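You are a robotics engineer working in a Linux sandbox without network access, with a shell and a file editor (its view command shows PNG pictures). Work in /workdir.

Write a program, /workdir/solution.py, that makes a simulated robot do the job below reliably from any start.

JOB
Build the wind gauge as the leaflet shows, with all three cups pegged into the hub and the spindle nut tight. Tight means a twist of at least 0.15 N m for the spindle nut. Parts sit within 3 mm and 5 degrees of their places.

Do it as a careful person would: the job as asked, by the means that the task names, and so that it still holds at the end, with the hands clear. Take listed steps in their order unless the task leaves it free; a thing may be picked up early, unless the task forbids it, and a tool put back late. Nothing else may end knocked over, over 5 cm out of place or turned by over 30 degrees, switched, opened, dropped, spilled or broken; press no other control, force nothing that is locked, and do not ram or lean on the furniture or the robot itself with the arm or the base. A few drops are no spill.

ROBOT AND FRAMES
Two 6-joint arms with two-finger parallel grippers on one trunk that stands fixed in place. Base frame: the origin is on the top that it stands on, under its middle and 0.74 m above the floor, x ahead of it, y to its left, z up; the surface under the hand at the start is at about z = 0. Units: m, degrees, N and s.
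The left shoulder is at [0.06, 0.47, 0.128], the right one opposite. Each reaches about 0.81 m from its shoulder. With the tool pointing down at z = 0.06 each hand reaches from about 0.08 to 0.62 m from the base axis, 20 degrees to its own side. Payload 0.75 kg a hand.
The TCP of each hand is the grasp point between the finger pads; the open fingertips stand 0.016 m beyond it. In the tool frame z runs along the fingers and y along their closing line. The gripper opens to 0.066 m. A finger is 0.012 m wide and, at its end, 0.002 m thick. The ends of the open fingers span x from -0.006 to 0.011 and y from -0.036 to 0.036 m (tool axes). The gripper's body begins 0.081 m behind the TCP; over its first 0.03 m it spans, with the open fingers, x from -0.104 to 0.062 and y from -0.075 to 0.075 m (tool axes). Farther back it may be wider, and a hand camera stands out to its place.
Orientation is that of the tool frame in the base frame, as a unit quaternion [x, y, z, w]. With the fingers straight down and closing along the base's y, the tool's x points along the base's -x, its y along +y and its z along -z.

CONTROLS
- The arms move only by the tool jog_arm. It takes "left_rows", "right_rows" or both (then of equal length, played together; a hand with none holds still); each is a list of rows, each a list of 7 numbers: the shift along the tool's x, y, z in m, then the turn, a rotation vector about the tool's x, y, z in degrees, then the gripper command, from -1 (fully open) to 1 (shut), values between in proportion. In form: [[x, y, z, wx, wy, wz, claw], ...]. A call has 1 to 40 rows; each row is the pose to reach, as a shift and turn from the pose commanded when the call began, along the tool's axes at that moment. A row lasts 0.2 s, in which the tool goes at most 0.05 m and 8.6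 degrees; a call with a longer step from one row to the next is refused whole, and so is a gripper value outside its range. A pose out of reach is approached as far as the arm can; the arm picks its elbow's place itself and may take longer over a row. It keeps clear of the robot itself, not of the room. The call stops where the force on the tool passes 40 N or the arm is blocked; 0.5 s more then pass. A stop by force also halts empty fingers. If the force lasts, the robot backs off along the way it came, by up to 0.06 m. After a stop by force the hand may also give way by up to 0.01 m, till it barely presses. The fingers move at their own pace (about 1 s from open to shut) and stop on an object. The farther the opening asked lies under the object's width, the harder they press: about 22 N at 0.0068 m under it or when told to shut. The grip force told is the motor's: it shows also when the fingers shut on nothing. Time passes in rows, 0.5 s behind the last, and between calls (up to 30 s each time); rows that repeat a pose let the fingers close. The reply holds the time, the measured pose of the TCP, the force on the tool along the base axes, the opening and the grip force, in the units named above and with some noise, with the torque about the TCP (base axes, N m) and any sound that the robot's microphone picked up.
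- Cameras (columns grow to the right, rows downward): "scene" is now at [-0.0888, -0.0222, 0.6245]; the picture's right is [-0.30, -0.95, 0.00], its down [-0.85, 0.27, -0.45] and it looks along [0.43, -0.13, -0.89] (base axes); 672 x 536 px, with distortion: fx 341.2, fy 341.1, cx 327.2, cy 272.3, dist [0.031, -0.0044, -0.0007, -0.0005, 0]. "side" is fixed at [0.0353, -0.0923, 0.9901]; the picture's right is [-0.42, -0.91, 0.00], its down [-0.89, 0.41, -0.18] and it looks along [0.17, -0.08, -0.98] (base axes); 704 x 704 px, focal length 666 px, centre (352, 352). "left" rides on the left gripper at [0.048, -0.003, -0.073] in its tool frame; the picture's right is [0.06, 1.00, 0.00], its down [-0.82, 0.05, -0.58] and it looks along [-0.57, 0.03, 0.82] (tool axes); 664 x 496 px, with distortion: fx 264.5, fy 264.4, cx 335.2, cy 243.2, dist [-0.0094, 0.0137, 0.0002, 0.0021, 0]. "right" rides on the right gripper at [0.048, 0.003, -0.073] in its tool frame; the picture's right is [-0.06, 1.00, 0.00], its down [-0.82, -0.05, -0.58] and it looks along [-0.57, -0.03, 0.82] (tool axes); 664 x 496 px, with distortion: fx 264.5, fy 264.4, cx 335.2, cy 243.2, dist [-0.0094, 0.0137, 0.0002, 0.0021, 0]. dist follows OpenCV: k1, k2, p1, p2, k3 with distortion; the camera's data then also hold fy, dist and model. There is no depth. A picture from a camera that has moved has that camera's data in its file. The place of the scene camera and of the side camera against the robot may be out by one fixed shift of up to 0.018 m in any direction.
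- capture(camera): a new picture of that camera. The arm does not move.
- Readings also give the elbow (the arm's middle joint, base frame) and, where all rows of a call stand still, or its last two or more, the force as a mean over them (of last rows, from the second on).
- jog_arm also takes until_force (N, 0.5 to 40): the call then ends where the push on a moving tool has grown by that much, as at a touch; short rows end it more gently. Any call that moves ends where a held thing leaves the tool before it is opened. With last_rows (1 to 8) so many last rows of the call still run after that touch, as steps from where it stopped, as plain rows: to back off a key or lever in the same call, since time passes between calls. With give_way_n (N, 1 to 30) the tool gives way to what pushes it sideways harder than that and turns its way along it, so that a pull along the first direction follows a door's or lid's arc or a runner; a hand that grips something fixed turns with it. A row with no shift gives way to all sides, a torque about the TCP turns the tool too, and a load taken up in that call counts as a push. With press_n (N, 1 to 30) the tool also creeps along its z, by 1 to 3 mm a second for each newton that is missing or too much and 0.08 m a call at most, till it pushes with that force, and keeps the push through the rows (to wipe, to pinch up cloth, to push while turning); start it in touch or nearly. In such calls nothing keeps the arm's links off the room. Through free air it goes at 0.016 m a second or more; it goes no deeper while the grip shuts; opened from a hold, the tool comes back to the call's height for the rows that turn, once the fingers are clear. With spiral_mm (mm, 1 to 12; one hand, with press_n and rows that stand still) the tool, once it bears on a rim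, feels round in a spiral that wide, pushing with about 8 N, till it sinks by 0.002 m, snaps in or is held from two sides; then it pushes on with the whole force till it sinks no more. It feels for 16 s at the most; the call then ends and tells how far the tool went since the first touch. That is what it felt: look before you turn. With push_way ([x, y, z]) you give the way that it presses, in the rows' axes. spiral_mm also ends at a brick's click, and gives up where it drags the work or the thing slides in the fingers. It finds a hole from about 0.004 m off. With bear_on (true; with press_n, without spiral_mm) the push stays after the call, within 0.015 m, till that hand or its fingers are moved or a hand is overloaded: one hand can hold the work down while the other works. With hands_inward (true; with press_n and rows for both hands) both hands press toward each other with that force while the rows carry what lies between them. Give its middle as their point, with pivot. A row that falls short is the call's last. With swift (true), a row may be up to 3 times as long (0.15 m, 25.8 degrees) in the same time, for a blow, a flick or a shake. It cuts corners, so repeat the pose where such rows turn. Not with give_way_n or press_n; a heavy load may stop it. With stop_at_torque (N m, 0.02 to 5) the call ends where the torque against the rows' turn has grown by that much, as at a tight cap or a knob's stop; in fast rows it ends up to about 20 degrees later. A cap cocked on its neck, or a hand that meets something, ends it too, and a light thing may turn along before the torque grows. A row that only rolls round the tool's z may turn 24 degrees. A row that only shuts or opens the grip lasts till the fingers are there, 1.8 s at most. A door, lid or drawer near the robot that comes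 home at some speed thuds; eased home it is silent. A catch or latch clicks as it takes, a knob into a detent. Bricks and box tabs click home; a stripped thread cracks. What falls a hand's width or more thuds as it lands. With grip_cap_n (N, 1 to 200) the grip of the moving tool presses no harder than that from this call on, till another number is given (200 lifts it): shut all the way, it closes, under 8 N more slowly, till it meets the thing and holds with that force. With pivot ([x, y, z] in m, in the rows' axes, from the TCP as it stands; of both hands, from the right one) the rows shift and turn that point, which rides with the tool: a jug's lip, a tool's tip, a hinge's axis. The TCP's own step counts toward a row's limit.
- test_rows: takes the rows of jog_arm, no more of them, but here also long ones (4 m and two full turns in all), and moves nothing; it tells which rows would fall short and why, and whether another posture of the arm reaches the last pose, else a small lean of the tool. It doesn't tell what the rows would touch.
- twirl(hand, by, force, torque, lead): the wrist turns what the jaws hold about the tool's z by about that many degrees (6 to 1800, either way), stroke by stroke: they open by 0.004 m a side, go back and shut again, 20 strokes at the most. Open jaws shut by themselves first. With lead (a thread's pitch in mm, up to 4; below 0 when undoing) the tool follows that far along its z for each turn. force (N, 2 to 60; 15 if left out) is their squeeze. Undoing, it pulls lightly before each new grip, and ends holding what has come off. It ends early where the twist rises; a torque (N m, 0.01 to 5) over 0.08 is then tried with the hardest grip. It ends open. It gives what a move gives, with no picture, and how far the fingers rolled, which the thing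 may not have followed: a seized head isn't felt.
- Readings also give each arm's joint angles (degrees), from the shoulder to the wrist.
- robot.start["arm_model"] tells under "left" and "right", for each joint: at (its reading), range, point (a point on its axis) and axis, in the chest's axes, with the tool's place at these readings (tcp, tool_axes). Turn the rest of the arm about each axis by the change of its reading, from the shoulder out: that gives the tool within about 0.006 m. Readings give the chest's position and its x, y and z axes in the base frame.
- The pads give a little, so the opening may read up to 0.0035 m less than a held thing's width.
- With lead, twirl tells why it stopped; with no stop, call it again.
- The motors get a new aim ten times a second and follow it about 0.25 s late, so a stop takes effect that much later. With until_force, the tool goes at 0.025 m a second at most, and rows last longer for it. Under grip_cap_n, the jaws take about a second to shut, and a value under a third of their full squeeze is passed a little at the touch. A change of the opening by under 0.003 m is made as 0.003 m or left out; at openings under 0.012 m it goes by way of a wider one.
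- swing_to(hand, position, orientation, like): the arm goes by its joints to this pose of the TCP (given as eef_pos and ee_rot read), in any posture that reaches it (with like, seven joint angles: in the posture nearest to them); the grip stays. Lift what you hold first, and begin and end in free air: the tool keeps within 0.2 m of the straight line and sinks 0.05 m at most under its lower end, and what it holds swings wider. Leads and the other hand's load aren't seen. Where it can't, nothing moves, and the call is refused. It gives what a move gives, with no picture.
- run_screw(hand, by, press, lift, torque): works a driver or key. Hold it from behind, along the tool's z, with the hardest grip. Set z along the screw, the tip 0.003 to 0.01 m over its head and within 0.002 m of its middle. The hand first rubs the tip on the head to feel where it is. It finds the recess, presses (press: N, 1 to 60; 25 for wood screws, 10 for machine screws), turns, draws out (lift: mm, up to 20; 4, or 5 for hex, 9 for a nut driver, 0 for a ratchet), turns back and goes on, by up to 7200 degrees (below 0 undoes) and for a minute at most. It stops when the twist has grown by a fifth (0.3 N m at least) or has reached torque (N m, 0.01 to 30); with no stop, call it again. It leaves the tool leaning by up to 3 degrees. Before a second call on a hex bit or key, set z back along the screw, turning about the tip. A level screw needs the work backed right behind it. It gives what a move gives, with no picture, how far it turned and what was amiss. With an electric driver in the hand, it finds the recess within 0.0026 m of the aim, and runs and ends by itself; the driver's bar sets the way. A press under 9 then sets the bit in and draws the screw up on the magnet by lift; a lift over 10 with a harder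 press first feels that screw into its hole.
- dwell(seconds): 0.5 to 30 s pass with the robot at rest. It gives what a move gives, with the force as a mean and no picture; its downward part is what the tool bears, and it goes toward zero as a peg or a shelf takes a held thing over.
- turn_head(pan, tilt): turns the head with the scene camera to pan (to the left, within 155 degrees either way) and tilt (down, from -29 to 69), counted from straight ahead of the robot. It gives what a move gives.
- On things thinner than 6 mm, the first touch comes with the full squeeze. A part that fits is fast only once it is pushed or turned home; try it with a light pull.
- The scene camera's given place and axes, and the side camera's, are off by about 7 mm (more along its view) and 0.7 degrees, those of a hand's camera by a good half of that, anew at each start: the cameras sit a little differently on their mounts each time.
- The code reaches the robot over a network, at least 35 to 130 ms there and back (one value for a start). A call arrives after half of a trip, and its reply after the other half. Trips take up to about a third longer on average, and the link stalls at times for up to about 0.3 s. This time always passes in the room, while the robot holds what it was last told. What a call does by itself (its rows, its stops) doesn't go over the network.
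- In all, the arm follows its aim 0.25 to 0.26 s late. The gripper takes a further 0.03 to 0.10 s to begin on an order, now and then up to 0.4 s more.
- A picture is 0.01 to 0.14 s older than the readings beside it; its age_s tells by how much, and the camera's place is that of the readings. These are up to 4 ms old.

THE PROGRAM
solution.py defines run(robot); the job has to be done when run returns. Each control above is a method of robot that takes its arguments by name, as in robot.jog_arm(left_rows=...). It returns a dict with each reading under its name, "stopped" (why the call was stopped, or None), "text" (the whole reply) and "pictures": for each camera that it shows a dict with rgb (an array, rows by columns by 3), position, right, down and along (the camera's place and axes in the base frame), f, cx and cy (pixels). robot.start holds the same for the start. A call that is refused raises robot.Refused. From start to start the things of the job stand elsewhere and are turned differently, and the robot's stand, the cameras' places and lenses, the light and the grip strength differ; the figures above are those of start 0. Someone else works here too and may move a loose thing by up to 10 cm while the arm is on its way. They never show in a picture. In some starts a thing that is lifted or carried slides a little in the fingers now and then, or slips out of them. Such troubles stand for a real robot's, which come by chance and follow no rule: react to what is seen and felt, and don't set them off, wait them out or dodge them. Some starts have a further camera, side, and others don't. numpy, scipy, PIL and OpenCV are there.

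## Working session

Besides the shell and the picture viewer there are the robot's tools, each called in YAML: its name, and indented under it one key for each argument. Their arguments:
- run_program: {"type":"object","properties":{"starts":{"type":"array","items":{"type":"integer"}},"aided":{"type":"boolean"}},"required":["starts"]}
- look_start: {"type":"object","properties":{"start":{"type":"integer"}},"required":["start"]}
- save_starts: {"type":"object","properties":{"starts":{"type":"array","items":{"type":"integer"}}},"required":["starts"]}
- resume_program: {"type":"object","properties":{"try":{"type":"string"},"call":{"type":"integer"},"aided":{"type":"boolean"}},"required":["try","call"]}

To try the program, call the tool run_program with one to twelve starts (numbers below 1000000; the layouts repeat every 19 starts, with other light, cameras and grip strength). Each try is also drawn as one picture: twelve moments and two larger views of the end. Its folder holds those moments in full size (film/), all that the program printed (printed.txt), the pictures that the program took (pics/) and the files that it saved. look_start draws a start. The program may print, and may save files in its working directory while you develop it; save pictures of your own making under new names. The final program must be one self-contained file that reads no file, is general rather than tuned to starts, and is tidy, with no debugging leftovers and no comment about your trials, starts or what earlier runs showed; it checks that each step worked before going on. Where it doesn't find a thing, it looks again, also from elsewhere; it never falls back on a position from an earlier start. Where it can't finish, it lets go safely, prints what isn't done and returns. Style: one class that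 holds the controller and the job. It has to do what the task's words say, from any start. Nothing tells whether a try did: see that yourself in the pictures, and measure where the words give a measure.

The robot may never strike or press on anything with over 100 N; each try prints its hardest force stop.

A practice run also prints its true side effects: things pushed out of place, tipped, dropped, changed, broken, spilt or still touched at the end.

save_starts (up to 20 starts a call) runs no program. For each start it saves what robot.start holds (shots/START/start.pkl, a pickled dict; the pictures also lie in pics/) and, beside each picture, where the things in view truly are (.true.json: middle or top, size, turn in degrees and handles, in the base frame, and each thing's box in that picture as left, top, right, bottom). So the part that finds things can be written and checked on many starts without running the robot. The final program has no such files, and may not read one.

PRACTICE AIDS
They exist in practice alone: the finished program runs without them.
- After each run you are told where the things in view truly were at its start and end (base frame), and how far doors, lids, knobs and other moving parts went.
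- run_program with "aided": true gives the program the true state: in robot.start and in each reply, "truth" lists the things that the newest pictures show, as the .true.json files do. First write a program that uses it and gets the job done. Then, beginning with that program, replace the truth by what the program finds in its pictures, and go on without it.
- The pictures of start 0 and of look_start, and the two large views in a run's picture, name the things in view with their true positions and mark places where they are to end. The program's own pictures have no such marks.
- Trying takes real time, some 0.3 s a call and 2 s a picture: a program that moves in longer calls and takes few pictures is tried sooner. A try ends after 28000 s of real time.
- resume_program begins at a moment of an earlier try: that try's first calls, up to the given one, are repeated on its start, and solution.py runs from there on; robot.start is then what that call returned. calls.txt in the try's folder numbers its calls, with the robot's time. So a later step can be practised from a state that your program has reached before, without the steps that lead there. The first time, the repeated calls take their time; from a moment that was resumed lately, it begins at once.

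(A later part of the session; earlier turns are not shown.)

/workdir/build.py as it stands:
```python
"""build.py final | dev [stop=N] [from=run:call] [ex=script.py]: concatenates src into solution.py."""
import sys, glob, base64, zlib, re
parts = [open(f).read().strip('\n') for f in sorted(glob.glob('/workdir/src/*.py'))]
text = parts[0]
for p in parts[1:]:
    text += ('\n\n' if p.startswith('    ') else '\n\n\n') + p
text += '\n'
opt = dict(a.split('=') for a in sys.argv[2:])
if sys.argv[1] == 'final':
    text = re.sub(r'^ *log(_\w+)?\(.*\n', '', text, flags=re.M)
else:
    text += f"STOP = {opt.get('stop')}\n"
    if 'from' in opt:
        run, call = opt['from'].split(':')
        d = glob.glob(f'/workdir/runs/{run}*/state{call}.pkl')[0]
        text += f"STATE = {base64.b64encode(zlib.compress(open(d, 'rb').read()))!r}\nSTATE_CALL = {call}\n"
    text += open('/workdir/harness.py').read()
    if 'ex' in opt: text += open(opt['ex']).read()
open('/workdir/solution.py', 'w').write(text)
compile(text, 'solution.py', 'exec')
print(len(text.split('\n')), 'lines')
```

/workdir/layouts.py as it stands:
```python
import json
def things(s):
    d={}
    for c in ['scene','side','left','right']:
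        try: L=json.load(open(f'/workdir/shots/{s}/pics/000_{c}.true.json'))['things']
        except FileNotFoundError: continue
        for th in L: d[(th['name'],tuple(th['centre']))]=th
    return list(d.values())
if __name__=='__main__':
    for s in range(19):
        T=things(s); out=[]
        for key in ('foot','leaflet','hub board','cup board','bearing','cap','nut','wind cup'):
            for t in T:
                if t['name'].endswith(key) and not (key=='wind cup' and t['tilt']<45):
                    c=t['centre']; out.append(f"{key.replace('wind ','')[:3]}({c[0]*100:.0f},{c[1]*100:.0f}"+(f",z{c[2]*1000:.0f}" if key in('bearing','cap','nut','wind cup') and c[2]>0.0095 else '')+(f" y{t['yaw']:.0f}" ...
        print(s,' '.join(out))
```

```bash
cd /workdir; cat src/e_*.py src/f_*.py
```

```text
    # ------------------------------------------------------------ seeing

    def look(self, arm):
        """A view from a hand's camera."""
        view = make_view(self.robot.capture(camera=arm.hand)['pictures'][arm.hand])
        view.arm, view.read, view.opening = arm, arm.read, arm.opening
        return self.placed(view)

    @staticmethod
    def placed(view):
        arm = view.arm
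        view.T = tool_at(arm.hand, view.read + arm.offset) @ arm.mount
        view.blockers = [(FINGER, inv(arm.mount) @ F) for F in fingers(view.opening)]
        return view

    def look_from(self, arm, q):
        self.travel(arm, q)
        self.set_jaws(arm, OPEN)
        self.jog(arm, [arm.aim] * 2)
        return self.look(arm)

    def look_at(self, point, earlier=(), slant=30, away=0.11):
        """A close view of a point, at about that slant and from another side than the earlier views."""
        options, points = [], self.obstacles()
        for arm in self.arms.values():
            toward = heading(point - shoulder(arm.hand))
            for side, lean, roll in grid([0, -45, 45], [0, 20, 40, 60], np.arange(0, 360, 45)):
                R = down(toward + side, lean) @ about(Z, roll)
                T = pose(R, point - R @ [-0.01, 0, away])
                eye = apply(T, arm.mount[:3, 3])
                cost = ((angle(eye - point, Z) - slant) / 12) ** 2 + 3 * arm.parked + 0.5 * norm(rotvec(R @ self.tool(arm)[:3, :3].T))
                cost += sum(short_of(45, angle(eye - point, v.T[:3, 3] - point)) / 3 for v in earlier)
                options.append((cost + self.whim(), arm, T, eye))
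        best = np.inf, None, None
        for cost, arm, T, eye in sorted(options, key=lambda o: o[0]):
            if cost < best[0]:
                aside = point + 0.02 * np.array([X, Y, -X, -Y])
                cost += 2 * sum(hits(t.shape, apply(inv(t.T), eye), apply(inv(t.T), aside), 5 * MM, 0.7).sum() for t in self.things)
                more, q = self.effort(arm, [T], points, OPEN, best[0] - cost)
                if q is not None and np.all(self.clearance(arm, q, points, OPEN) > [0.02, 0.015, 0.045]):
                    best = cost + more, arm, q
        if best[1] is None:
            raise Setback('no hand can get a view there')
        return self.look_from(*best[1:])

    def whim(self):
        """A chance cost that makes plans vary after setbacks."""
        return self.dice.random() * min(self.setbacks, 4)

    def blockers(self, view, thing):
        """What may hide a thing in a view."""
        held = {id(arm.held): self.tool(arm) @ arm.hold for arm in self.arms.values() if arm.held}
        return view.blockers + [(t.shape, inv(view.T) @ held.get(id(t), t.T)) for t in self.things if t is not thing]

    def refine(self, thing, T, views, spread, reaches=(6, 4, 3, 2, 2), axes=np.eye(3)):
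        """Fits a thing's pose; spread is in mm and degrees along the axes. Gives the pose and the share of the outline found."""
        frame = pose(axes, apply(T, thing.shape.middle))
        at = lambda x: frame @ nudge(x) @ inv(frame) @ T
        terms = [(v, thing.shape, lambda x, v=v: inv(v.T) @ at(x), self.blockers(v, thing)) for v in views]
        x, shares = fit_edges(terms, np.array(spread) * np.repeat([MM, DEG], 3), reaches)
        return at(x), shares[:, 0] @ shares[:, 1] / max(shares[:, 1].sum(), 20)

    def scores(self, thing, views, poses, shifts, blur=1.5):
        """For each pose and each shift of it: how well the thing's colour fills its outline in the views."""
        seen = [(v, colour_map(v, thing.shape.colour, blur), self.blockers(v, thing)) for v in views]
        return np.array([np.mean([contrasts(v, like, thing.shape, inv(v.T) @ T, shifts @ v.T[:3, :3], blockers, blur + 0.7)
                                  for v, like, blockers in seen], axis=0) for T in poses])

    def search(self, thing, views, poses, shifts, blur=1.5):
        """The poses, each shifted to where it scores best, with that score; the best first."""
        scores = self.scores(thing, views, poses, shifts, blur)
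        return sorted([(row.max(), shift(shifts[row.argmax()]) @ T) for row, T in zip(scores, poses)], key=lambda f: -f[0])

    # ------------------------------------------------------------ calibration

    def scene_views(self):
        """Views from the head, turned to several sides, with both arms out of the way."""
        self.park(self.left)
        self.park(self.right)
        for pan in (-12, 25, -45):
            self.note(self.robot.turn_head(pan=pan, tilt=58))
            view = make_view(self.robot.capture(camera='scene')['pictures']['scene'])
            view.T = shift(self.scene_shift) @ view.T
            yield view

    def find_foot(self):
        """Finds the foot from the head; what is built on it is taken to have gone with it."""
        foot = self.foot or Record(kind='foot', shape=SHAPES['foot'], T=np.eye(4), fitted=True)
        for view in self.scene_views():
            for spot in spots(view, 'green', 0.055)[:3]:
                T = self.search(foot, [view], [shift(spot * [1, 1, 0])], grid(span(24, 3), span(24, 3), [0]) * MM)[0][1]
                T, share = self.refine(foot, T, [view], (8, 8, 0.1, 1, 1, 0.01), (4, 3, 2, 2))
                if share > 0.55:
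                    if not self.foot:
                        self.foot = foot
                        self.things.append(foot)
                        self.fixtures.append(standing_sheets(view, T[0, 3] + 0.08))
                    return self.move_gauge(shift((T[:3, 3] - foot.T[:3, 3]) * [1, 1, 0]))
        raise Setback('the foot is not to be seen')

    def move_gauge(self, M):
        for thing in self.things:
            if thing.fitted:
                thing.T = M @ thing.T

    @staticmethod
    def fit_mount(arm, views):
        """Finds where the camera truly sits on the hand from the outlines of the fingers."""
        shifts = grid(span(10, 1.5), span(10, 1.5), span(17, 2.5)) * MM
        score = sum(contrasts(v, colour_map(v, 'black', 3), FINGER, inv(arm.mount) @ F, shifts @ arm.mount[:3, :3], depth=4)
                    for v in views for F in fingers(v.opening))
        mount = shift(-shifts[score.argmax()]) @ arm.mount
        terms = [(v, FINGER, lambda x, F=F: inv(nudge(x) @ mount) @ F, ()) for v in views for F in fingers(v.opening)]
        arm.mount = nudge(fit_edges(terms, [4 * MM] * 3 + [0.1 * DEG] * 3, (8, 5, 3, 3, 3))[0]) @ mount

    def fit_offsets(self):
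        """Finds the joint offsets with which all sightings agree on one upright foot."""
        def errors(x):
            rows = []
            for arm, read, seen in self.sightings:
                T = tool_at(arm.hand, read + x[2:].reshape(2, 6)[int(arm is self.right)]) @ seen
                rows += [(apply(T, 0.05 * Z) - [*x[:2], 0.05]) / (0.5 * MM), T[:2, 2] / (0.3 * DEG)]
            return np.concatenate(rows + [x[2:] / np.tile([1.5, 1, 1, 4, 3, 4], 2) / DEG])

        fit = least_squares(errors, np.r_[self.foot.T[:2, 3], self.left.offset, self.right.offset], loss='soft_l1', x_scale=0.01)
        self.foot.T, self.left.offset, self.right.offset = shift([*fit.x[:2], 0]), fit.x[2:8], fit.x[8:]
        return fit.fun[:-12]

    def calibrate(self):
        """Looks at the foot from several sides with each hand, to learn where the hands and cameras truly are."""
        self.sightings, self.scene_shift = [], np.zeros(3)
        self.find_foot()
        from_head = self.foot.T[:3, 3]
        for arm in (self.left, self.right):
            views, toward = [], heading(from_head - shoulder(arm.hand))
            for side, lean, roll in ((0, 10, 0), (-25, 25, 70), (0, 20, 140), (25, 25, -70), (0, 65, -90), (0, 65, 90)):
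                for more in (0, 10, 20, 30):
                    R = down(toward + side, lean + more) @ about(Z, roll)
                    q = posture_near(arm.hand, pose(R, from_head + 0.07 * Z - R @ [-0.035, 0, 0.16]), self.joints(arm) * [1, 1, 1, 0, 1, 1])
                    if q is not None and abs(q[4]) > 12 * DEG and np.all(self.clearance(arm, q, self.obstacles(), OPEN) > [0.035, 0.035, 0.07]):
                        views.append(self.look_from(arm, q))
                        break
            self.fit_mount(arm, views)
            for view in map(self.placed, views):
                T = self.search(self.foot, [view], [self.foot.T], grid(span(48, 4), span(48, 4), span(16, 8)) * MM, 3)[0][1]
                T, share = self.refine(self.foot, T, [view], (10, 10, 10, 5, 5, 0.01), (12, 8, 5, 3, 2, 2))
                log('sighting', arm.hand, share)
                if share > 0.75:
                    self.sightings.append((arm, view.read, arm.mount @ inv(view.T) @ T))
            if sum(s[0] is arm for s in self.sightings) < 3:
                raise Setback(f'the {arm.hand} hand did not get to see the foot well')
        r = self.fit_offsets()
        log('cal', len(self.sightings), np.sqrt(np.mean(r.reshape(-1, 5) ** 2, 0)), self.foot.T[:2, 3] / MM, self.left.offset / DEG, self.right.offset / DEG)
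        self.scene_shift = self.foot.T[:3, 3] - from_head

    # ------------------------------------------------------------ finding the parts

    def overviews(self):
        yield from self.scene_views()
        for x, y in ((0.42, -0.1), (0.42, 0.2), (0.2, 0.2), (0.2, -0.1), (0.25, -0.4), (0.42, -0.4), (0.25, -0.6), (0.3, 0.45)):
            yield self.look_at(np.array([x, y, 0]), slant=10, away=0.23)

    def survey(self, *needed):
        """Looks for the parts whose places are not known, till those of the needed kinds are."""
        lacks = lambda kind: sum(t.kind == kind for t in self.things) < PARTS[kind].count
        tried, views = [], self.overviews()
        while any(map(lacks, needed)) and (view := next(views, None)):
            for kind in filter(lacks, PARTS):
                colour, fresh = SHAPES[kind].colour, 0
                for spot in spots(view, colour, PARTS[kind].radius):
                    P = apply(inv(view.T), [spot])
                    alike = view.blockers + [(t.shape, inv(view.T) @ t.T) for t in self.things if t.shape.colour == colour]
                    if any(hits(shape, inv(T)[:3, 3], apply(inv(T), P), 0.008, 1.1)[0] for shape, T in alike):
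                        continue
                    if lacks(kind) and fresh < 2 and sum(k == kind and norm(p - spot) < 0.03 for k, p in tried) < 2:
                        tried.append((kind, spot))
                        fresh += not self.inspect(kind, spot, view)

    def inspect(self, kind, spot, overview):
        """Looks closely whether a part lies at a spot, and how."""
        thing = Record(kind=kind, shape=SHAPES[kind], fitted=False)
        poses = [pose(R, np.r_[spot[:2] - (R @ thing.shape.heart)[:2], -(thing.shape.V @ R[2]).min()]) for R in PARTS[kind].rests]
        try:
            views = [self.look_at(spot)]
            score, T = self.search(thing, views, poses, grid(span(33, 3), span(33, 3), [6]) * MM, 2.5)[0]
            log('glance', kind, spot / MM, score)
            if score < 0.3:
                return False
            heart = apply(T, thing.shape.heart)
            views.append(self.look_at(apply(T, thing.shape.middle), views))
        except Setback:
            return False
        found = self.search(thing, views, [shift((heart - spot) * [1, 1, 0]) @ T for T in poses], grid(span(12, 2), span(12, 2), [0, 6, 12]) * MM, 2)
        fits = [self.refine(thing, T, views, (4, 4, 4, 10, 10, 10)) for _, T in found[:4]]
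        thing.T, share = max(fits, key=lambda fit: fit[1])
        if kind != 'cup' and np.sin(tilt(thing.T) * DEG) < 0.35 * BOARD_TOP / thing.shape.V[:, 0].max() and tilt(thing.T) < 90:
            thing.T, share = self.refine(thing, stood_up(thing.T, thing.shape.middle), views, (4, 4, 4, 0.01, 0.01, 10), (3, 2, 2))
        log_fit('inspect', thing, views, share, [round(f[1], 2) for f in fits], round(found[0][0], 2))
        if share < 0.6 or any(t.kind == kind and norm(apply(t.T, t.shape.middle) - apply(thing.T, t.shape.middle)) < 0.01 for t in self.things):
            return False
        self.things.append(thing)
        self.note_board(thing, overview)
        return True

    def note_board(self, thing, view):
        """The hub on its pin and a cup in its socket tell where their boards are, with the other pin and sockets."""
        if view is None or thing.kind not in ('hub', 'cup') or tilt(thing.T) > 8 or not 0.004 < thing.T[2, 3] < 0.018:
            return
        frame = pose(about(Z, heading(thing.T[:3, 0])), thing.T[:3, 3] * [1, 1, 0])
        if thing.kind == 'hub':
            frames, middle = [frame @ pose(R) for R in THIRDS], [0.01, 0.005, 0]
            posts = [lathe(*[(4, z) for z in (12, 18, 24)], n=6) + [x, y, 0] for x, y in ((0, 0), (46, -84))]
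        else:
            frames, middle = [frame], [0.04, -0.0115, 0]
            posts = [grid(span(10, 5), span(10, 5) + y, (15, 22, 29)) for y in (-95, 0, 95)]
        board = Record(shape=SHAPES['board'])
        frame = max(frames, key=lambda F: self.refine(board, F @ shift(middle), [view], (10, 10, 0.1, 0.1, 0.1, 2), (9, 6, 4, 2, 2))[1])
        if not self.ground(frame[:3, 3]):
            self.boards.append(frame @ shift(middle))
            self.fixtures.append(apply(frame, np.vstack(posts) * MM))
    # ------------------------------------------------------------ planning

    def spin(self, degrees):
        """A turn about the spindle."""
        return self.foot.T @ pose(about(Z, degrees)) @ inv(self.foot.T)

    def rotor(self):
        return self.parts('hub', True) + self.parts('cup', True)

    def free_sockets(self):
        hub, *cups = self.rotor()
        return [hub.T @ S for S in SOCKETS if all(norm(cup.T[:2, 3] - (hub.T @ S)[:2, 3]) > 0.012 for cup in cups)]

    def seats(self, thing, turns=(0,)):
        """The poses that a part may take on the gauge after a turn of the rotor, with what is then in the way."""
        if thing.kind != 'cup':
            points = self.obstacles(thing)
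            return [Record(T=self.foot.T @ pose(about(Z, yaw), PARTS[thing.kind].seat * Z), turn=0, points=points) for yaw in range(0, 360, 15)]
        still, rotor = self.obstacles(thing, *self.rotor()), np.vstack([apply(t.T, t.shape.cloud) for t in self.rotor()])
        return [Record(T=self.spin(by) @ T, turn=by, points=np.vstack([still, apply(self.spin(by), rotor)]))
                for by in turns for T in self.free_sockets()]

    @staticmethod
    def way_in(kind, T, hold):
        """The tool's poses for putting a held part at T: where the camera sees that place, over it, there, and leaving."""
        there = T @ inv(hold)
        if kind == 'cup':
            return [shift(0.04 * Z + 0.018 * T[:3, 0]) @ there, shift(0.024 * Z) @ there, there, there @ shift(-0.05 * Z)]
        over = shift((SPINDLE_TIP + 0.02 - T[2, 3]) * Z) @ there
        return [shift(-0.04 * unit(there[:3, 0] * [1, 1, 0])) @ over, over, shift(0.002 * Z) @ there, over]

    def best_seat(self, arm, kind, hold, seats):
        """The cost, the first posture and the seat with which a part so held is best put on."""
        best = np.inf, None, None
        for seat in seats:
            extra = 2 * (seat.turn != 0) + abs(seat.turn) / 200 + self.whim() / 2
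            cost, q = self.effort(arm, self.way_in(kind, seat.T, hold)[:4 if kind == 'cup' else 3], seat.points, PARTS[kind].opening, best[0] - extra)
            if q is not None:
                best = cost + extra, q, seat
        return best

    def picks(self, thing, points):
        """The ways to pick up a part, the best first."""
        found, worst = [], np.inf
        for G, cost in sorted(grasps(thing.kind), key=lambda g: g[1]):
            T = thing.T @ G
            for arm in self.arms.values() if T[2, 2] < -0.6 or T[2, 3] > 0.07 else ():
                path = [T @ shift(-0.07 * Z), T @ shift(-0.03 * Z), T, shift(0.03 * Z) @ T]
                own = cost + (angle(T[:3, 2], -Z) / 35) ** 2 + self.whim()
                more, q = self.effort(arm, path, points, PARTS[thing.kind].opening, worst - own)
                if q is not None:
                    found.append(Record(cost=own + more, arm=arm, thing=thing, grasp=G, q=q))
                    worst = min(worst, own + more + 12)
        return sorted(found, key=lambda pick: pick.cost)

    def plan(self, thing, turns=(0,)):
        """The best way to pick up a part; its seat is None where it cannot be put on from that hold."""
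        picks, seats, known = self.picks(thing, self.obstacles(thing)), self.seats(thing, turns), {}
        for pick in picks:
            hold = inv(pick.grasp)
            key = pick.arm.hand, *np.round(hold[:3, 0 if thing.kind == 'cup' else 2:3], 2).ravel()
            if key not in known and pick.cost < min((p.total for p in picks if hasattr(p, 'total')), default=np.inf):
                known[key] = self.best_seat(pick.arm, thing.kind, hold, seats)
            more, _, pick.seat = known.get(key, (np.inf, None, None))
            pick.total = pick.cost + more
        return min(picks, key=lambda pick: pick.total, default=None)

    def free_places(self, arm):
        """Flat, empty places within an arm's easy reach and beyond the rotor's, the nearest first."""
        P = grid(np.arange(0.14, 0.5, 0.03), np.arange(-0.6, 0.6, 0.03), [0])
        points, reach = self.obstacles(), norm((P - shoulder(arm.hand))[:, :2])
        room = np.min(norm(P[:, None, :2] - points[::3, :2]), axis=1)
        size = np.ptp(arm.held.shape.V[:, 0]) / 2
        cost = (norm(P - self.tool(arm)[:3, 3] * [1, 1, 0]) + 6 * short_of(size + 0.04, room) + 6 * short_of(0.18 + size, norm(P - self.foot.T[:3, 3]))
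                + 4 * short_of(0.25, reach) + 4 * short_of(reach, 0.48) + 0.4 * (self.ground(P, size + 0.015) != self.ground(P, -size - 0.015)))
        P[:, 2] = self.ground(P)
        return P[np.argsort(cost)]
```

```bash
cd /workdir; cat src/g_*.py src/h_*.py; python3 layouts.py
```

```text
    # ------------------------------------------------------------ handling the parts

    def pick(self, plan):
        """Goes to a part, correcting its place on the way, and lifts it."""
        arm, thing, part = plan.arm, plan.thing, PARTS[plan.thing.kind]
        back = lambda distance: thing.T @ plan.grasp @ shift(-distance * Z)
        self.travel(arm, plan.q)
        for distance, opening, reach in ((0.07, OPEN, 14), (0.03, part.opening, 3)):
            self.set_jaws(arm, opening)
            self.settle(arm, back(distance), distance / 25)
            view = self.look(arm)
            T = self.search(thing, [view], [thing.T], grid(span(reach, 1), span(reach, 1), [0]) * MM)[0][1]
            lean = 2 if tilt(T) > 0.5 else 0.01
            T, share = self.refine(thing, T, [view], (2, 2, 0.6, lean, lean, 4), (4, 3, 2, 2))
            log_fit('pick', thing, [view], share, gap(thing.T, T) * U, T=T)
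            if share < 0.55:
                self.forget(thing)
                raise Setback(f'the {thing.kind} is no longer where it was')
            thing.T = T
        self.settle(arm, back(0.012), 0.8 * MM, 4)
        self.settle(arm, back(0), 1.2 * MM, 2)
        log('at grasp', gap(back(0), self.tool(arm)) * U)
        self.set_jaws(arm, 0)
        log('shut', arm.opening / MM)
        if abs(arm.opening - part.width) > 3.5 * MM:
            self.forget(thing)
            self.set_jaws(arm, part.opening)
            raise Setback(f'the fingers did not get hold of the {thing.kind}')
        arm.held, arm.hold = thing, inv(self.tool(arm)) @ thing.T
        arm.hold[1, 3] -= apply(arm.hold, apply(plan.grasp, PAD))[1]
        on_spindle = thing.kind != 'cup' and norm(thing.T[:2, 3] - self.foot.T[:2, 3]) < 0.03
        self.slide(arm, shift(max(0.03, on_spindle * (SPINDLE_TIP + 0.015 - thing.T[2, 3])) * Z) @ self.tool(arm), 0.03)
        self.sight_load(arm, self.look(arm))

    def sight_load(self, arm, view):
        """Sees how the held part sits in the fingers."""
        thing, tool = arm.held, self.tool(arm)
        fit = lambda T: self.refine(thing, T, [view], (1.5, 0.4, 0.8, 1, 3, 1), (5, 3, 2, 2), tool[:3, :3])
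        T, share = fit(tool @ arm.hold)
        if share < 0.8:
            swung = [tool @ shift(PAD) @ pose(about(Y, a)) @ shift(-PAD) @ arm.hold for a in span(30, 5)]
            found = self.search(thing, [view], swung, grid(span(9, 1), [0], span(7, 1)) * MM @ tool[:3, :3].T)
            T, share = max([(T, share + 0.1)] + [fit(T) for _, T in found[:3]], key=lambda f: f[1])
        log_fit('load', thing, [view], share, gap(arm.hold, inv(tool) @ T) * U, T=T)
        if share > 0.5:
            arm.hold = inv(tool) @ T

    def let_go(self, arm, leave):
        thing, arm.held = arm.held, None
        thing.T = self.tool(arm) @ arm.hold
        self.set_jaws(arm, PARTS[thing.kind].opening)
        self.slide(arm, leave)

    def set_aside(self, arm):
        """Puts the held part down in a free place."""
        thing, points, best = arm.held, self.obstacles(), (np.inf, None, None)
        up = arm.hold[:3, :3] @ (BOWL_UP[2] if thing.kind == 'cup' else Z)
        for rank, place in enumerate(self.free_places(arm)[:8]):
            for yaw, lean in grid(np.arange(0, 360, 30), span(40, 10)):
                R = down(yaw, lean)
                corners = apply(arm.hold, thing.shape.V) @ R.T
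                T = pose(R, place - np.r_[(corners.min(0) + corners.max(0))[:2] / 2, corners[:, 2].min() - 1.5 * MM])
                own = rank + (angle(R @ up, Z) / 8) ** 2 + self.whim()
                if own < best[0]:
                    cost, q = self.effort(arm, [shift(0.06 * Z) @ T, T, T @ shift(-0.05 * Z)], points, PARTS[thing.kind].opening, best[0] - own)
                    best = best if q is None else (own + cost, q, T)
        _, q, T = best
        if q is None:
            raise Setback(f'there is no place to put the {thing.kind} down')
        self.travel(arm, q)
        self.sight_load(arm, self.look(arm))
        corners = apply(T @ arm.hold, thing.shape.V)
        T = shift((1.5 * MM - np.min(corners[:, 2] - self.ground(corners, 0))) * Z) @ T
        self.settle(arm, shift(0.012 * Z) @ T, 1.5 * MM, 3)
        self.settle(arm, T, 1.2 * MM, 2)
        self.let_go(arm, T @ shift(-0.05 * Z))
        self.forget(thing)
        self.inspect(thing.kind, apply(thing.T, thing.shape.heart), None)

    def lower(self, arm, goal, height, reach):
        """Lowers the tool from that height over the goal, feeling round where the part bears on a rim. Gives the height left."""
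        start, felt = height, 0
        while height > 0:
            height = max(height - (3 * MM if start - height < 0.032 or height < 0.008 else 6 * MM), 0)
            self.slide(arm, shift(height * Z) @ goal, 0.02)
            left = self.tool(arm)[2, 3] - goal[2, 3]
            if left > max(height + 2.8 * MM, 3.2 * MM):
                log('blocked', left / MM, height / MM)
                if felt == 2:
                    break
                felt += 1
                self.jog(arm, [arm.aim] * 2, press_n=6, spiral_mm=reach, push_way=(-arm.aim[2, :3]).tolist())
                height = self.tool(arm)[2, 3] - goal[2, 3]
                log('felt', gap(goal, self.tool(arm)) * U)
                if height > left - 1.5 * MM:
                    break
                goal = shift(gap(goal, self.tool(arm))[:3] * [1, 1, 0]) @ goal
        return self.tool(arm)[2, 3] - goal[2, 3]

    def put_on(self, arm):
        """Lowers the held part onto the spindle or into a socket, and lets go of it there."""
        thing = arm.held
        rim = PARTS['hub'].seat + 0.0203 if thing.kind == 'cup' else SPINDLE_TIP
        for _ in range(3):
            _, q, seat = self.best_seat(arm, thing.kind, arm.hold, self.seats(thing))
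            if seat is None:
                break
            self.travel(arm, q)
            self.settle(arm, self.way_in(thing.kind, seat.T, arm.hold)[0], 2 * MM, 3)
            view = self.look(arm)
            self.sight_load(arm, view)
            aside, over, there, leave = self.way_in(thing.kind, self.sight_gauge([view]) @ seat.T, arm.hold)
            there, height = shift((PARTS[thing.kind].seat + 0.5 * MM - (there @ arm.hold)[2, 3]) * Z) @ there, rim + 4 * MM - PARTS[thing.kind].seat
            self.settle(arm, over, 1.5 * MM, 3)
            self.settle(arm, shift(height * Z) @ there, 0.4 * MM)
            log_truth('over', arm)
            left = self.lower(arm, there, height, 4)
            log('lowered', thing.kind, left / MM)
            if left < max(3.2 * MM, (thing.kind != 'cup') * (height - 0.015)):
                self.let_go(arm, leave)
                return self.forget(thing)
            self.slide(arm, over, 0.03)
            self.slide(arm, aside)
        self.set_aside(arm)
        raise Setback(f'the {thing.kind} would not go on')

    # ------------------------------------------------------------ checking the gauge

    def sight_gauge(self, views):
        """Corrects the place of the gauge and the turn of its rotor. Gives the move that this makes of the rotor."""
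        rotor, top = self.rotor(), pose(None, apply(self.foot.T, 0.11 * Z))
        seen = [t for t in self.things if t.fitted and t.kind in ('foot', 'bearing', 'hub', 'cap')]
        whole = lambda x: top @ nudge(np.r_[x[:5], 0]) @ inv(top)
        own = lambda x, t: self.spin(x[5] / DEG * (t.kind == 'hub')) @ t.T
        terms = [(v, t.shape, lambda x, v=v, t=t: inv(v.T) @ whole(x) @ own(x, t), self.blockers(v, t)) for t in seen for v in views]
        x, shares = fit_edges(terms, np.array([1.5, 1.5, 0.8, 0.4, 0.4, 5]) * np.repeat([MM, DEG], 3), (7, 5, 3, 2, 2))
        share = shares[:, 0] @ shares[:, 1] / max(shares[:, 1].sum(), 20)
        log_fit('gauge', None, views, share, x * U, shares[:, 0])
        if share < 0.45:
            raise Setback('the gauge is not where it was')
        M = shift(x[:3] * [1, 1, 0]) @ self.spin(x[5] / DEG)
        for thing in rotor:
            thing.T = self.spin(x[5] / DEG) @ thing.T
        self.move_gauge(shift(x[:3] * [1, 1, 0]))
        return M

    def view_gauge(self, toward=None):
        """Looks at the gauge from two sides, and finds it and the turn of its rotor anew."""
        point = apply(self.foot.T, 0.11 * Z)
        views = []
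        for _ in range(2):
            views.append(self.look_at(point if toward is None else (point + toward) / 2, views, slant=42, away=0.13))
        best = self.search(self.foot, views, [self.foot.T], grid(span(30, 2), span(30, 2), [0]) * MM)[0][1]
        if norm(gap(self.foot.T, best)[:3]) > 3 * MM:
            self.move_gauge(best @ inv(self.foot.T))
        rotor, turns = self.rotor(), span(180, 3)
        if rotor:
            self.things = [t for t in self.things if t.kind not in ('hub', 'cup') or not t.fitted]
            turns = turns[np.abs(turns) <= (60 if len(rotor) in (1, 4) else 180)]
            score = sum(self.scores(t, views, [self.spin(by) @ t.T for by in turns], np.zeros((1, 3)))[:, 0] for t in rotor)
            M = self.spin(turns[np.argmax(score - np.abs(turns) / 3000)])
            log('rotor turned', turns[np.argmax(score - np.abs(turns) / 3000)], score.max())
            for thing in rotor:
                thing.T = M @ thing.T
            self.things += rotor
        self.sight_gauge(views)
        return views

    def confirm(self, kind, views):
        """Looks for a further part of this kind on the gauge. It counts as fitted only where it sits right."""
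        thing = Record(kind=kind, shape=SHAPES[kind], fitted=False)
        if kind == 'cup':
            seats, shifts = self.free_sockets(), grid(span(4, 2), span(4, 2), np.arange(-4, 20, 2))
        else:
            seats = [self.foot.T @ pose(about(Z, yaw), PARTS[kind].seat * Z) for yaw in range(0, 120 if kind == 'hub' else 1, 6)]
            shifts = grid([0], [0], np.arange(-8, (SPINDLE_TIP - PARTS[kind].seat) / MM + 1))
        score, T = self.search(thing, views, seats, shifts * MM)[0]
        thing.T, share = self.refine(thing, T, views, (1, 1, 2, 3, 3, 5), (5, 3, 2, 2))
        seat = min(seats, key=lambda S: norm(gap(S, thing.T) * [1, 1, 0, 0, 0, 0.01]))
        off = gap(seat, thing.T)
        log_fit('confirm', thing, views, share, round(score, 2), off * U)
        if score < 0.2 or share < 0.5:
            return False
        thing.fitted = bool(norm(off[:2]) < 3 * MM and off[2] < 2.7 * MM and (tilt(thing.T) < 7 or kind in ('bearing', 'nut')))
        if thing.fitted:
            thing.T = seat @ pose(about(Z, off[5] / DEG * (kind == 'hub')), off[2] * Z * (kind == 'nut'))
        self.things.append(thing)
        return True

    # ------------------------------------------------------------ turning about the spindle

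    def reach_down(self, tips, yaws, by, opening, *skip):
        """Brings a hand down over the spindle, its fingertips at that height, at one of the yaws from which it can roll on by so much."""
        best, points = (np.inf,), self.obstacles(*skip)
        for arm in self.arms.values():
            for yaw in yaws:
                T = pose(down(yaw), apply(self.foot.T, (tips + 0.016) * Z))
                above = shift((SPINDLE_TIP + 0.03 - tips) * Z) @ T
                cost, q = self.effort(arm, [above] + [T @ pose(about(Z, a)) for a in np.linspace(0, by, 9)], points, opening, best[0])
                best = best if q is None else (cost, arm, q, T, above)
        if len(best) == 1:
            raise Setback('no hand reaches straight down to the spindle')
        _, arm, q, T, above = best
        self.travel(arm, q)
        self.set_jaws(arm, opening)
        self.settle(arm, above, 1.5 * MM, 3)
        self.settle(arm, shift(0.008 * Z) @ T, 0.8 * MM, 4)
        self.settle(arm, T, 0.8 * MM, 3)
        return arm, T

    def grip(self, arm, kind):
        self.set_jaws(arm, 0)
        if abs(arm.opening - PARTS[kind].width) > 3.5 * MM:
            self.set_jaws(arm, PARTS[kind].opening)
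            raise Setback(f'the fingers did not get hold of the {kind}')

    def back_off(self, arm, distance):
        """Draws the hand back along its fingers, or straight up with a load, as far as the arm reaches."""
        way = Z if arm.held else -self.tool(arm)[:3, 2]
        goals = [shift(d * way) @ self.tool(arm) for d in np.arange(distance, 0, -0.01)]
        goal = next((T for T in goals if (q := posture_near(arm.hand, T, self.joints(arm))) is not None
                     and np.abs(q - self.joints(arm)).max() < 50 * DEG), None)
        if goal is not None:
            self.slide(arm, goal, 0.04)

    def turn_rotor(self, degrees):
        """Turns the rotor by the hub's boss."""
        hub = PARTS['hub']
        yaws = [heading(T[:3, 0]) + side for T in self.free_sockets() for side in (-90, 90)]
        arm, _ = self.reach_down(hub.seat + hub.tips + MM, yaws, -degrees, hub.opening)
        self.grip(arm, 'hub')
        self.roll(arm, -degrees)
        for thing in self.rotor():
            thing.T = self.spin(degrees) @ thing.T
        self.set_jaws(arm, hub.opening)
        self.back_off(arm, 0.06)
        self.view_gauge()

    def tighten(self):
        """Runs the nut down stroke by stroke, then turns it on in small steps till the twist is high enough."""
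        opening = PARTS['nut'].opening
        arm, T = self.reach_down(0.142, range(0, 360, 5), STROKE, opening)
        friction, twists = [], []
        for _ in range(6):
            self.roll(arm, 3)
            friction.append(arm.twist)
        log('friction', friction)
        first = self.joints(arm)[5] - 18 * DEG
        for _ in range(20):
            self.roll(arm, (first - self.joints(arm)[5]) / DEG)
            self.settle(arm, T, 0.8 * MM, 3)
            self.grip(arm, 'nut')
            self.slide(arm, shift(-1.5 * MM * Z) @ self.tool(arm))
            seated = self.roll(arm, STROKE, stop_at_torque=0.05)['stopped']
            log_truth('stroke', arm, seated, arm.twist)
            self.set_jaws(arm, opening)
            if seated:
                self.roll(arm, (first - self.joints(arm)[5]) / DEG)
                self.settle(arm, T @ shift(-PAD[0] * X), 0.6 * MM)
                self.grip(arm, 'nut')
                twists.append(self.feel_twist(arm, np.mean(friction[1:])))
                self.set_jaws(arm, opening)
                if twists[-1] >= FIRM or np.sum(np.array(twists) > (TIGHT + FIRM) / 2 - 0.01) >= 3:
                    break
        self.back_off(arm, 0.04)
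        if max(twists, default=0) < TIGHT:
            raise Setback('the nut does not come tight')
        self.forget(self.parts('nut', True)[0])
        if not self.confirm('nut', self.view_gauge()) or self.things[-1].T[2, 3] > 0.1412:
            raise Setback('the nut is not down on the cap')
        self.tight = True

    def feel_twist(self, arm, friction):
        """Turns on in small steps till the twist is firm. Gives the highest twist felt."""
        felt = []
        while len(felt) < 2 or len(felt) < 12 and np.mean(felt[-2:]) < FIRM:
            self.roll(arm, 2.5, PAD[0])
            felt.append(arm.twist - friction)
        log_truth('twist', arm, np.round(felt, 2))
        return np.max(np.convolve(felt, [0.5, 0.5], 'valid'))
    # ------------------------------------------------------------ the job

    def undone(self):
        """The kinds of the parts still to be fitted, in the leaflet's order."""
        return [kind for i, kind in enumerate(ORDER) if ORDER[:i + 1].count(kind) > len(self.parts(kind, True))]

    def make_room(self, first):
        """Moves the parts that the finished rotor would keep a hand from, but for the one that is fitted first."""
        rotor = apply(self.foot.T, lathe(*[(r, z) for r in (60, 90, 116) for z in (96, 120, 145)], n=60) * MM)
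        for thing in [t for t in self.things if not t.fitted and t is not first and norm(t.T[:2, 3] - self.foot.T[:2, 3]) < 0.24]:
            points = self.obstacles(thing)
            now, later = self.picks(thing, points), self.picks(thing, np.vstack([points, rotor]))
            log('room', thing.kind, now and now[0].cost, later and later[0].cost)
            if now and (not later or later[0].cost > now[0].cost + 6):
                self.pick(now[0])
                self.set_aside(now[0].arm)

    def fit(self, kind):
        """Takes one step toward fitting a part of this kind."""
        if not self.parts(kind, False):
            self.survey(kind)
        if not self.parts(kind, False):
            raise Setback(f'the {kind} is not to be seen')
        thing = min(self.parts(kind, False), key=lambda t: norm(t.T[:2, 3] - self.foot.T[:2, 3]) + (tilt(t.T) < 45) + self.whim() / 10)
        if kind == 'cup' and not self.parts('cup', True) and not self.setbacks:
            self.make_room(thing)
        plan = self.plan(thing, span(150, 15))
        if plan and plan.seat and plan.seat.turn:
            self.turn_rotor(plan.seat.turn)
            plan = self.plan(thing)
        if plan is None:
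            if self.parts('cup', True) and self.free_sockets():
                self.turn_rotor(50)
            self.forget(thing)
            raise Setback(f'no hand can get at the {kind}')
        log('plan', kind, plan.arm.hand, plan.cost, plan.total, plan.q / DEG, plan.grasp[:3, 2])
        self.pick(plan)
        if plan.seat is None:
            self.set_aside(plan.arm)
            raise Setback(f'the {kind} had to be put down for a better hold')
        self.put_on(plan.arm)
        if not (self.confirm(kind, self.view_gauge(apply(thing.T, thing.shape.middle))) and self.things[-1].fitted):
            raise Setback(f'the {kind} does not sit right')

    def free_hands(self):
        """Takes the hands out of the work and puts down what they hold."""
        for arm in self.arms.values():
            if not arm.parked:
                if not arm.held and arm.claw == 1 and arm.opening > 3 * MM:
                    self.set_jaws(arm, min(arm.opening + 0.016, OPEN))
                self.back_off(arm, 0.08)
                if arm.held:
                    self.set_aside(arm)

    def recover(self):
        """Finds out how things stand after a setback."""
        self.free_hands()
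        if self.calibrated:
            try:
                views = self.view_gauge()
            except Setback:
                self.find_foot()
                views = self.view_gauge()
            for kind in self.undone()[:1]:
                if sum(t.kind == kind for t in self.things) < PARTS[kind].count:
                    self.confirm(kind, views)

    def build(self):
        troubled, total = False, 0
        while not self.tight and self.setbacks < 8 and total < 25:
            try:
                if troubled:
                    self.recover()
                    troubled = False
                if not self.calibrated:
                    self.calibrate()
                    self.calibrated = True
                    self.survey(*PARTS)
                elif self.undone():
                    self.fit(self.undone()[0])
                else:
                    self.tighten()
                self.setbacks = 0
                log_state(self)
            except (Setback, self.robot.Refused) as why:
                print('Setback:', why)
                troubled, total, self.setbacks = True, total + 1, self.setbacks + 1
        self.finish()

    def finish(self):
        """Lets go, takes the hands clear and tells how the job stands."""
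        try:
            if not self.tight:
                self.free_hands()
            for arm in self.arms.values():
                self.park(arm)
        except (Setback, self.robot.Refused) as why:
            print('The hands could not be taken clear:', why)
        if self.tight:
            print('The wind gauge is built and its nut is tight.')
        else:
            print('Not done:', ', '.join([f'fitting the {kind}' for kind in self.undone()] + ['tightening the nut']))


def run(robot):
    WindGaugeBuilder(robot).build()
0 foo(34,-5) lea(60,-6 y-91) hub(32,-28 y-89) cup(32,17 y-91) bea(23,-41) cap(31,-18,z12 t12) nut(16,-11) cup(13,-3 y-35) cup(23,13,z17 y-99)
1 foo(34,-5) lea(60,-5 y-90) hub(32,-30 y-88) cup(34,19 y-90) bea(35,-15) cap(21,-30,z14) nut(20,-16) cup(12,-3 y-36) cup(46,23,z24 y33)
2 foo(34,-15) hub(33,-38 y-94) cup(34,7 y-92) bea(23,-19) cap(45,-43,z14) nut(31,-57) cup(21,-3 y17) cup(29,24 y-179)
3 foo(34,-5) lea(61,-6 y-89) hub(34,-29 y-90) cup(34,19 y-90) bea(24,-22,z15) cap(25,-43) nut(18,-16) cup(23,4 y13) cup(18,17,z15 y11)
4 foo(34,-10) lea(61,-12 y-88) hub(34,-34 y-90) cup(34,14 y-90) bea(40,-48) cap(42,-29,z14) nut(17,-20) cup(15,-2 y-40) cup(28,25 y177)
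5 foo(29,-5) lea(56,-5 y-89) hub(29,-29 y-90) cup(28,19 y-96) bea(29,-17) cap(40,2) nut(7,-11) cup(20,30,z10 y177 t107) cup(13,15,z15 y-53)
6 foo(34,-15) lea(60,-15 y-90) hub(33,-41 y-101) cup(34,9 y-90) bea(23,-10) cap(42,-38,z14) nut(24,-18) cup(29,-3 y57) cup(41,-5 y-18)
7 foo(34,-15) lea(60,-15 y-91) hub(33,-38 y-91) cup(34,9 y-90) bea(39,-37,z15) cap(27,-53) nut(19,-32,z15) cup(25,-10 y82) cup(15,12 y-79)
8 foo(34,-5) lea(60,-8 y-90) hub(34,-29 y-90) cup(34,19 y-90) bea(41,-30,z15) cap(32,-42) nut(18,-36,z11 t46) cup(22,5 y147) cup(7,12 y66)
9 foo(34,-10) lea(61,-10 y-88) hub(34,-34 y-90) cup(34,14 y-90) bea(36,-20) cap(24,-27,z14) nut(46,-14) cup(15,-18 y16) cup(42,3 y170)
10 foo(34,-5) lea(61,-7 y-91) hub(34,-29 y-90) cup(34,19 y-90) bea(42,-19) cap(35,-42) nut(23,-13) cup(52,21,z11 y69 t107) cup(15,-2 y-70)
11 hub(28,-29 y-90) cup(29,19 y-90) bea(35,-38,z13 t29) cap(16,-15) nut(25,-44) cup(24,4 y-20) cup(15,13,z15 y44)
12 foo(34,-5) lea(61,-3 y-89) hub(34,-29 y-90) cup(31,18 y-88) bea(33,-43) cap(20,-6) nut(45,-12) cup(14,14 y-62) cup(43,27,z12 y41)
13 foo(34,-5) lea(61,-4 y-89) hub(33,-29 y-92) cup(33,18 y-94) bea(32,-16) cap(21,-4) nut(48,-32,z15) cup(18,7 y38) cup(41,9,z12 y-137)
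14 foo(34,-5) lea(61,-4 y-88) hub(32,-30 y-82) cup(33,18 y-90) bea(35,-15) cap(26,-22,z12 t13) nut(30,-39,z11 t44) cup(16,15,z12 y-118) cup(37,7 y-178)
15 foo(34,-10) lea(60,-9 y-91) hub(32,-33 y-89) cup(31,13 y-86) bea(45,-6) cap(23,-32,z14) nut(18,-10) cup(38,5,z12 y-102) cup(12,6 y-64)
16 foo(34,-5) lea(61,-7 y-91) hub(34,-29 y-90) cup(31,17 y-92) bea(18,-37,z13 t29) cap(11,-27) nut(14,-11) cup(20,3 y-114) cup(39,18,z19 y119 t74)
17 foo(34,-5) lea(61,-4 y-90) hub(32,-30 y-87) cup(34,19 y-90) bea(44,-10) cap(18,-8) nut(22,-31,z15) cup(31,5 y-22) cup(15,4 y-161)
18 foo(34,-5) lea(61,-6 y-92) hub(33,-30 y-84) cup(32,17 y-89) bea(42,-35,z15) cap(43,-23,z14) nut(48,-36,z15) cup(18,21,z12 y161) cup(42,16,z17 y-163)
```

```bash
cd /workdir; python3 build.py dev
```

```text
1522 lines
```

run_program:
  starts: [0]
  aided: true

```text
start 0: the program ran to its end; ended at 876 s after 616 calls; force stops 0; side effects: none; picture: runs/022_start0/film.png
truly, at the start (base frame, m): ball bearing middle [0.23, -0.413, 0.007], turned 104.0 degrees; rotor hub middle [0.312, -0.266, 0.024], turned -89.0 degrees; wind cup middle [0.129, -0.029, 0.009], turned -35.0 degrees; wind cup middle [0.318, 0.162, 0.033], turned -91.0 degrees; wind cup middle [0.231, 0.132, 0.017], turned -99.0 degrees; rain cap middle [0.309, -0.184, 0.012], turned 102.0 degrees; spindle nut middle [0.162, -0.112, 0.007], turned -138.0 degrees; wind gauge foot middle [0.337, -0.05, 0.076], turned -90.0 degrees; wind gauge cup board middle [0.316, 0.168, 0.015], turned -91.0 degrees; wind gauge leaflet middle [0.603, -0.064, 0.133], turned -91.0 degrees; wind gauge hub board middle [0.317, -0.276, 0.012], turned -89.0 degrees
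truly, at the end (base frame, m): ball bearing middle [0.337, -0.05, 0.087], turned -73.0 degrees; rotor hub middle [0.337, -0.05, 0.11], turned -42.0 degrees; wind cup middle [0.145, -0.035, 0.009], turned 58.0 degrees; wind cup middle [0.318, 0.162, 0.033], turned -91.0 degrees; wind cup middle [0.325, 0.361, 0.009], turned 62.0 degrees; rain cap middle [0.382, -0.269, 0.014], turned -125.0 degrees; spindle nut middle [0.162, -0.112, 0.007], turned -138.0 degrees; wind gauge cup board middle [0.316, 0.168, 0.015], turned -91.0 degrees; wind gauge hub board middle [0.317, -0.276, 0.012], turned -89.0 degrees
Setback: it found no way there; nothing moved
Setback: it found no way there; nothing moved
Setback: it found no way there; nothing moved
Setback: the cup slipped out of the fingers
Setback: it found no way there; nothing moved
Setback: it found no way there; nothing moved
Setback: it found no way there; nothing moved
Setback: it found no way there; nothing moved
Setback: it found no way there; nothing moved
The hands could not be taken clear: it found no way there; nothing moved
Not done: fitting the cup, fitting the cup, fitting the cup, fitting the cap, fitting the nut, tightening the nut
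```

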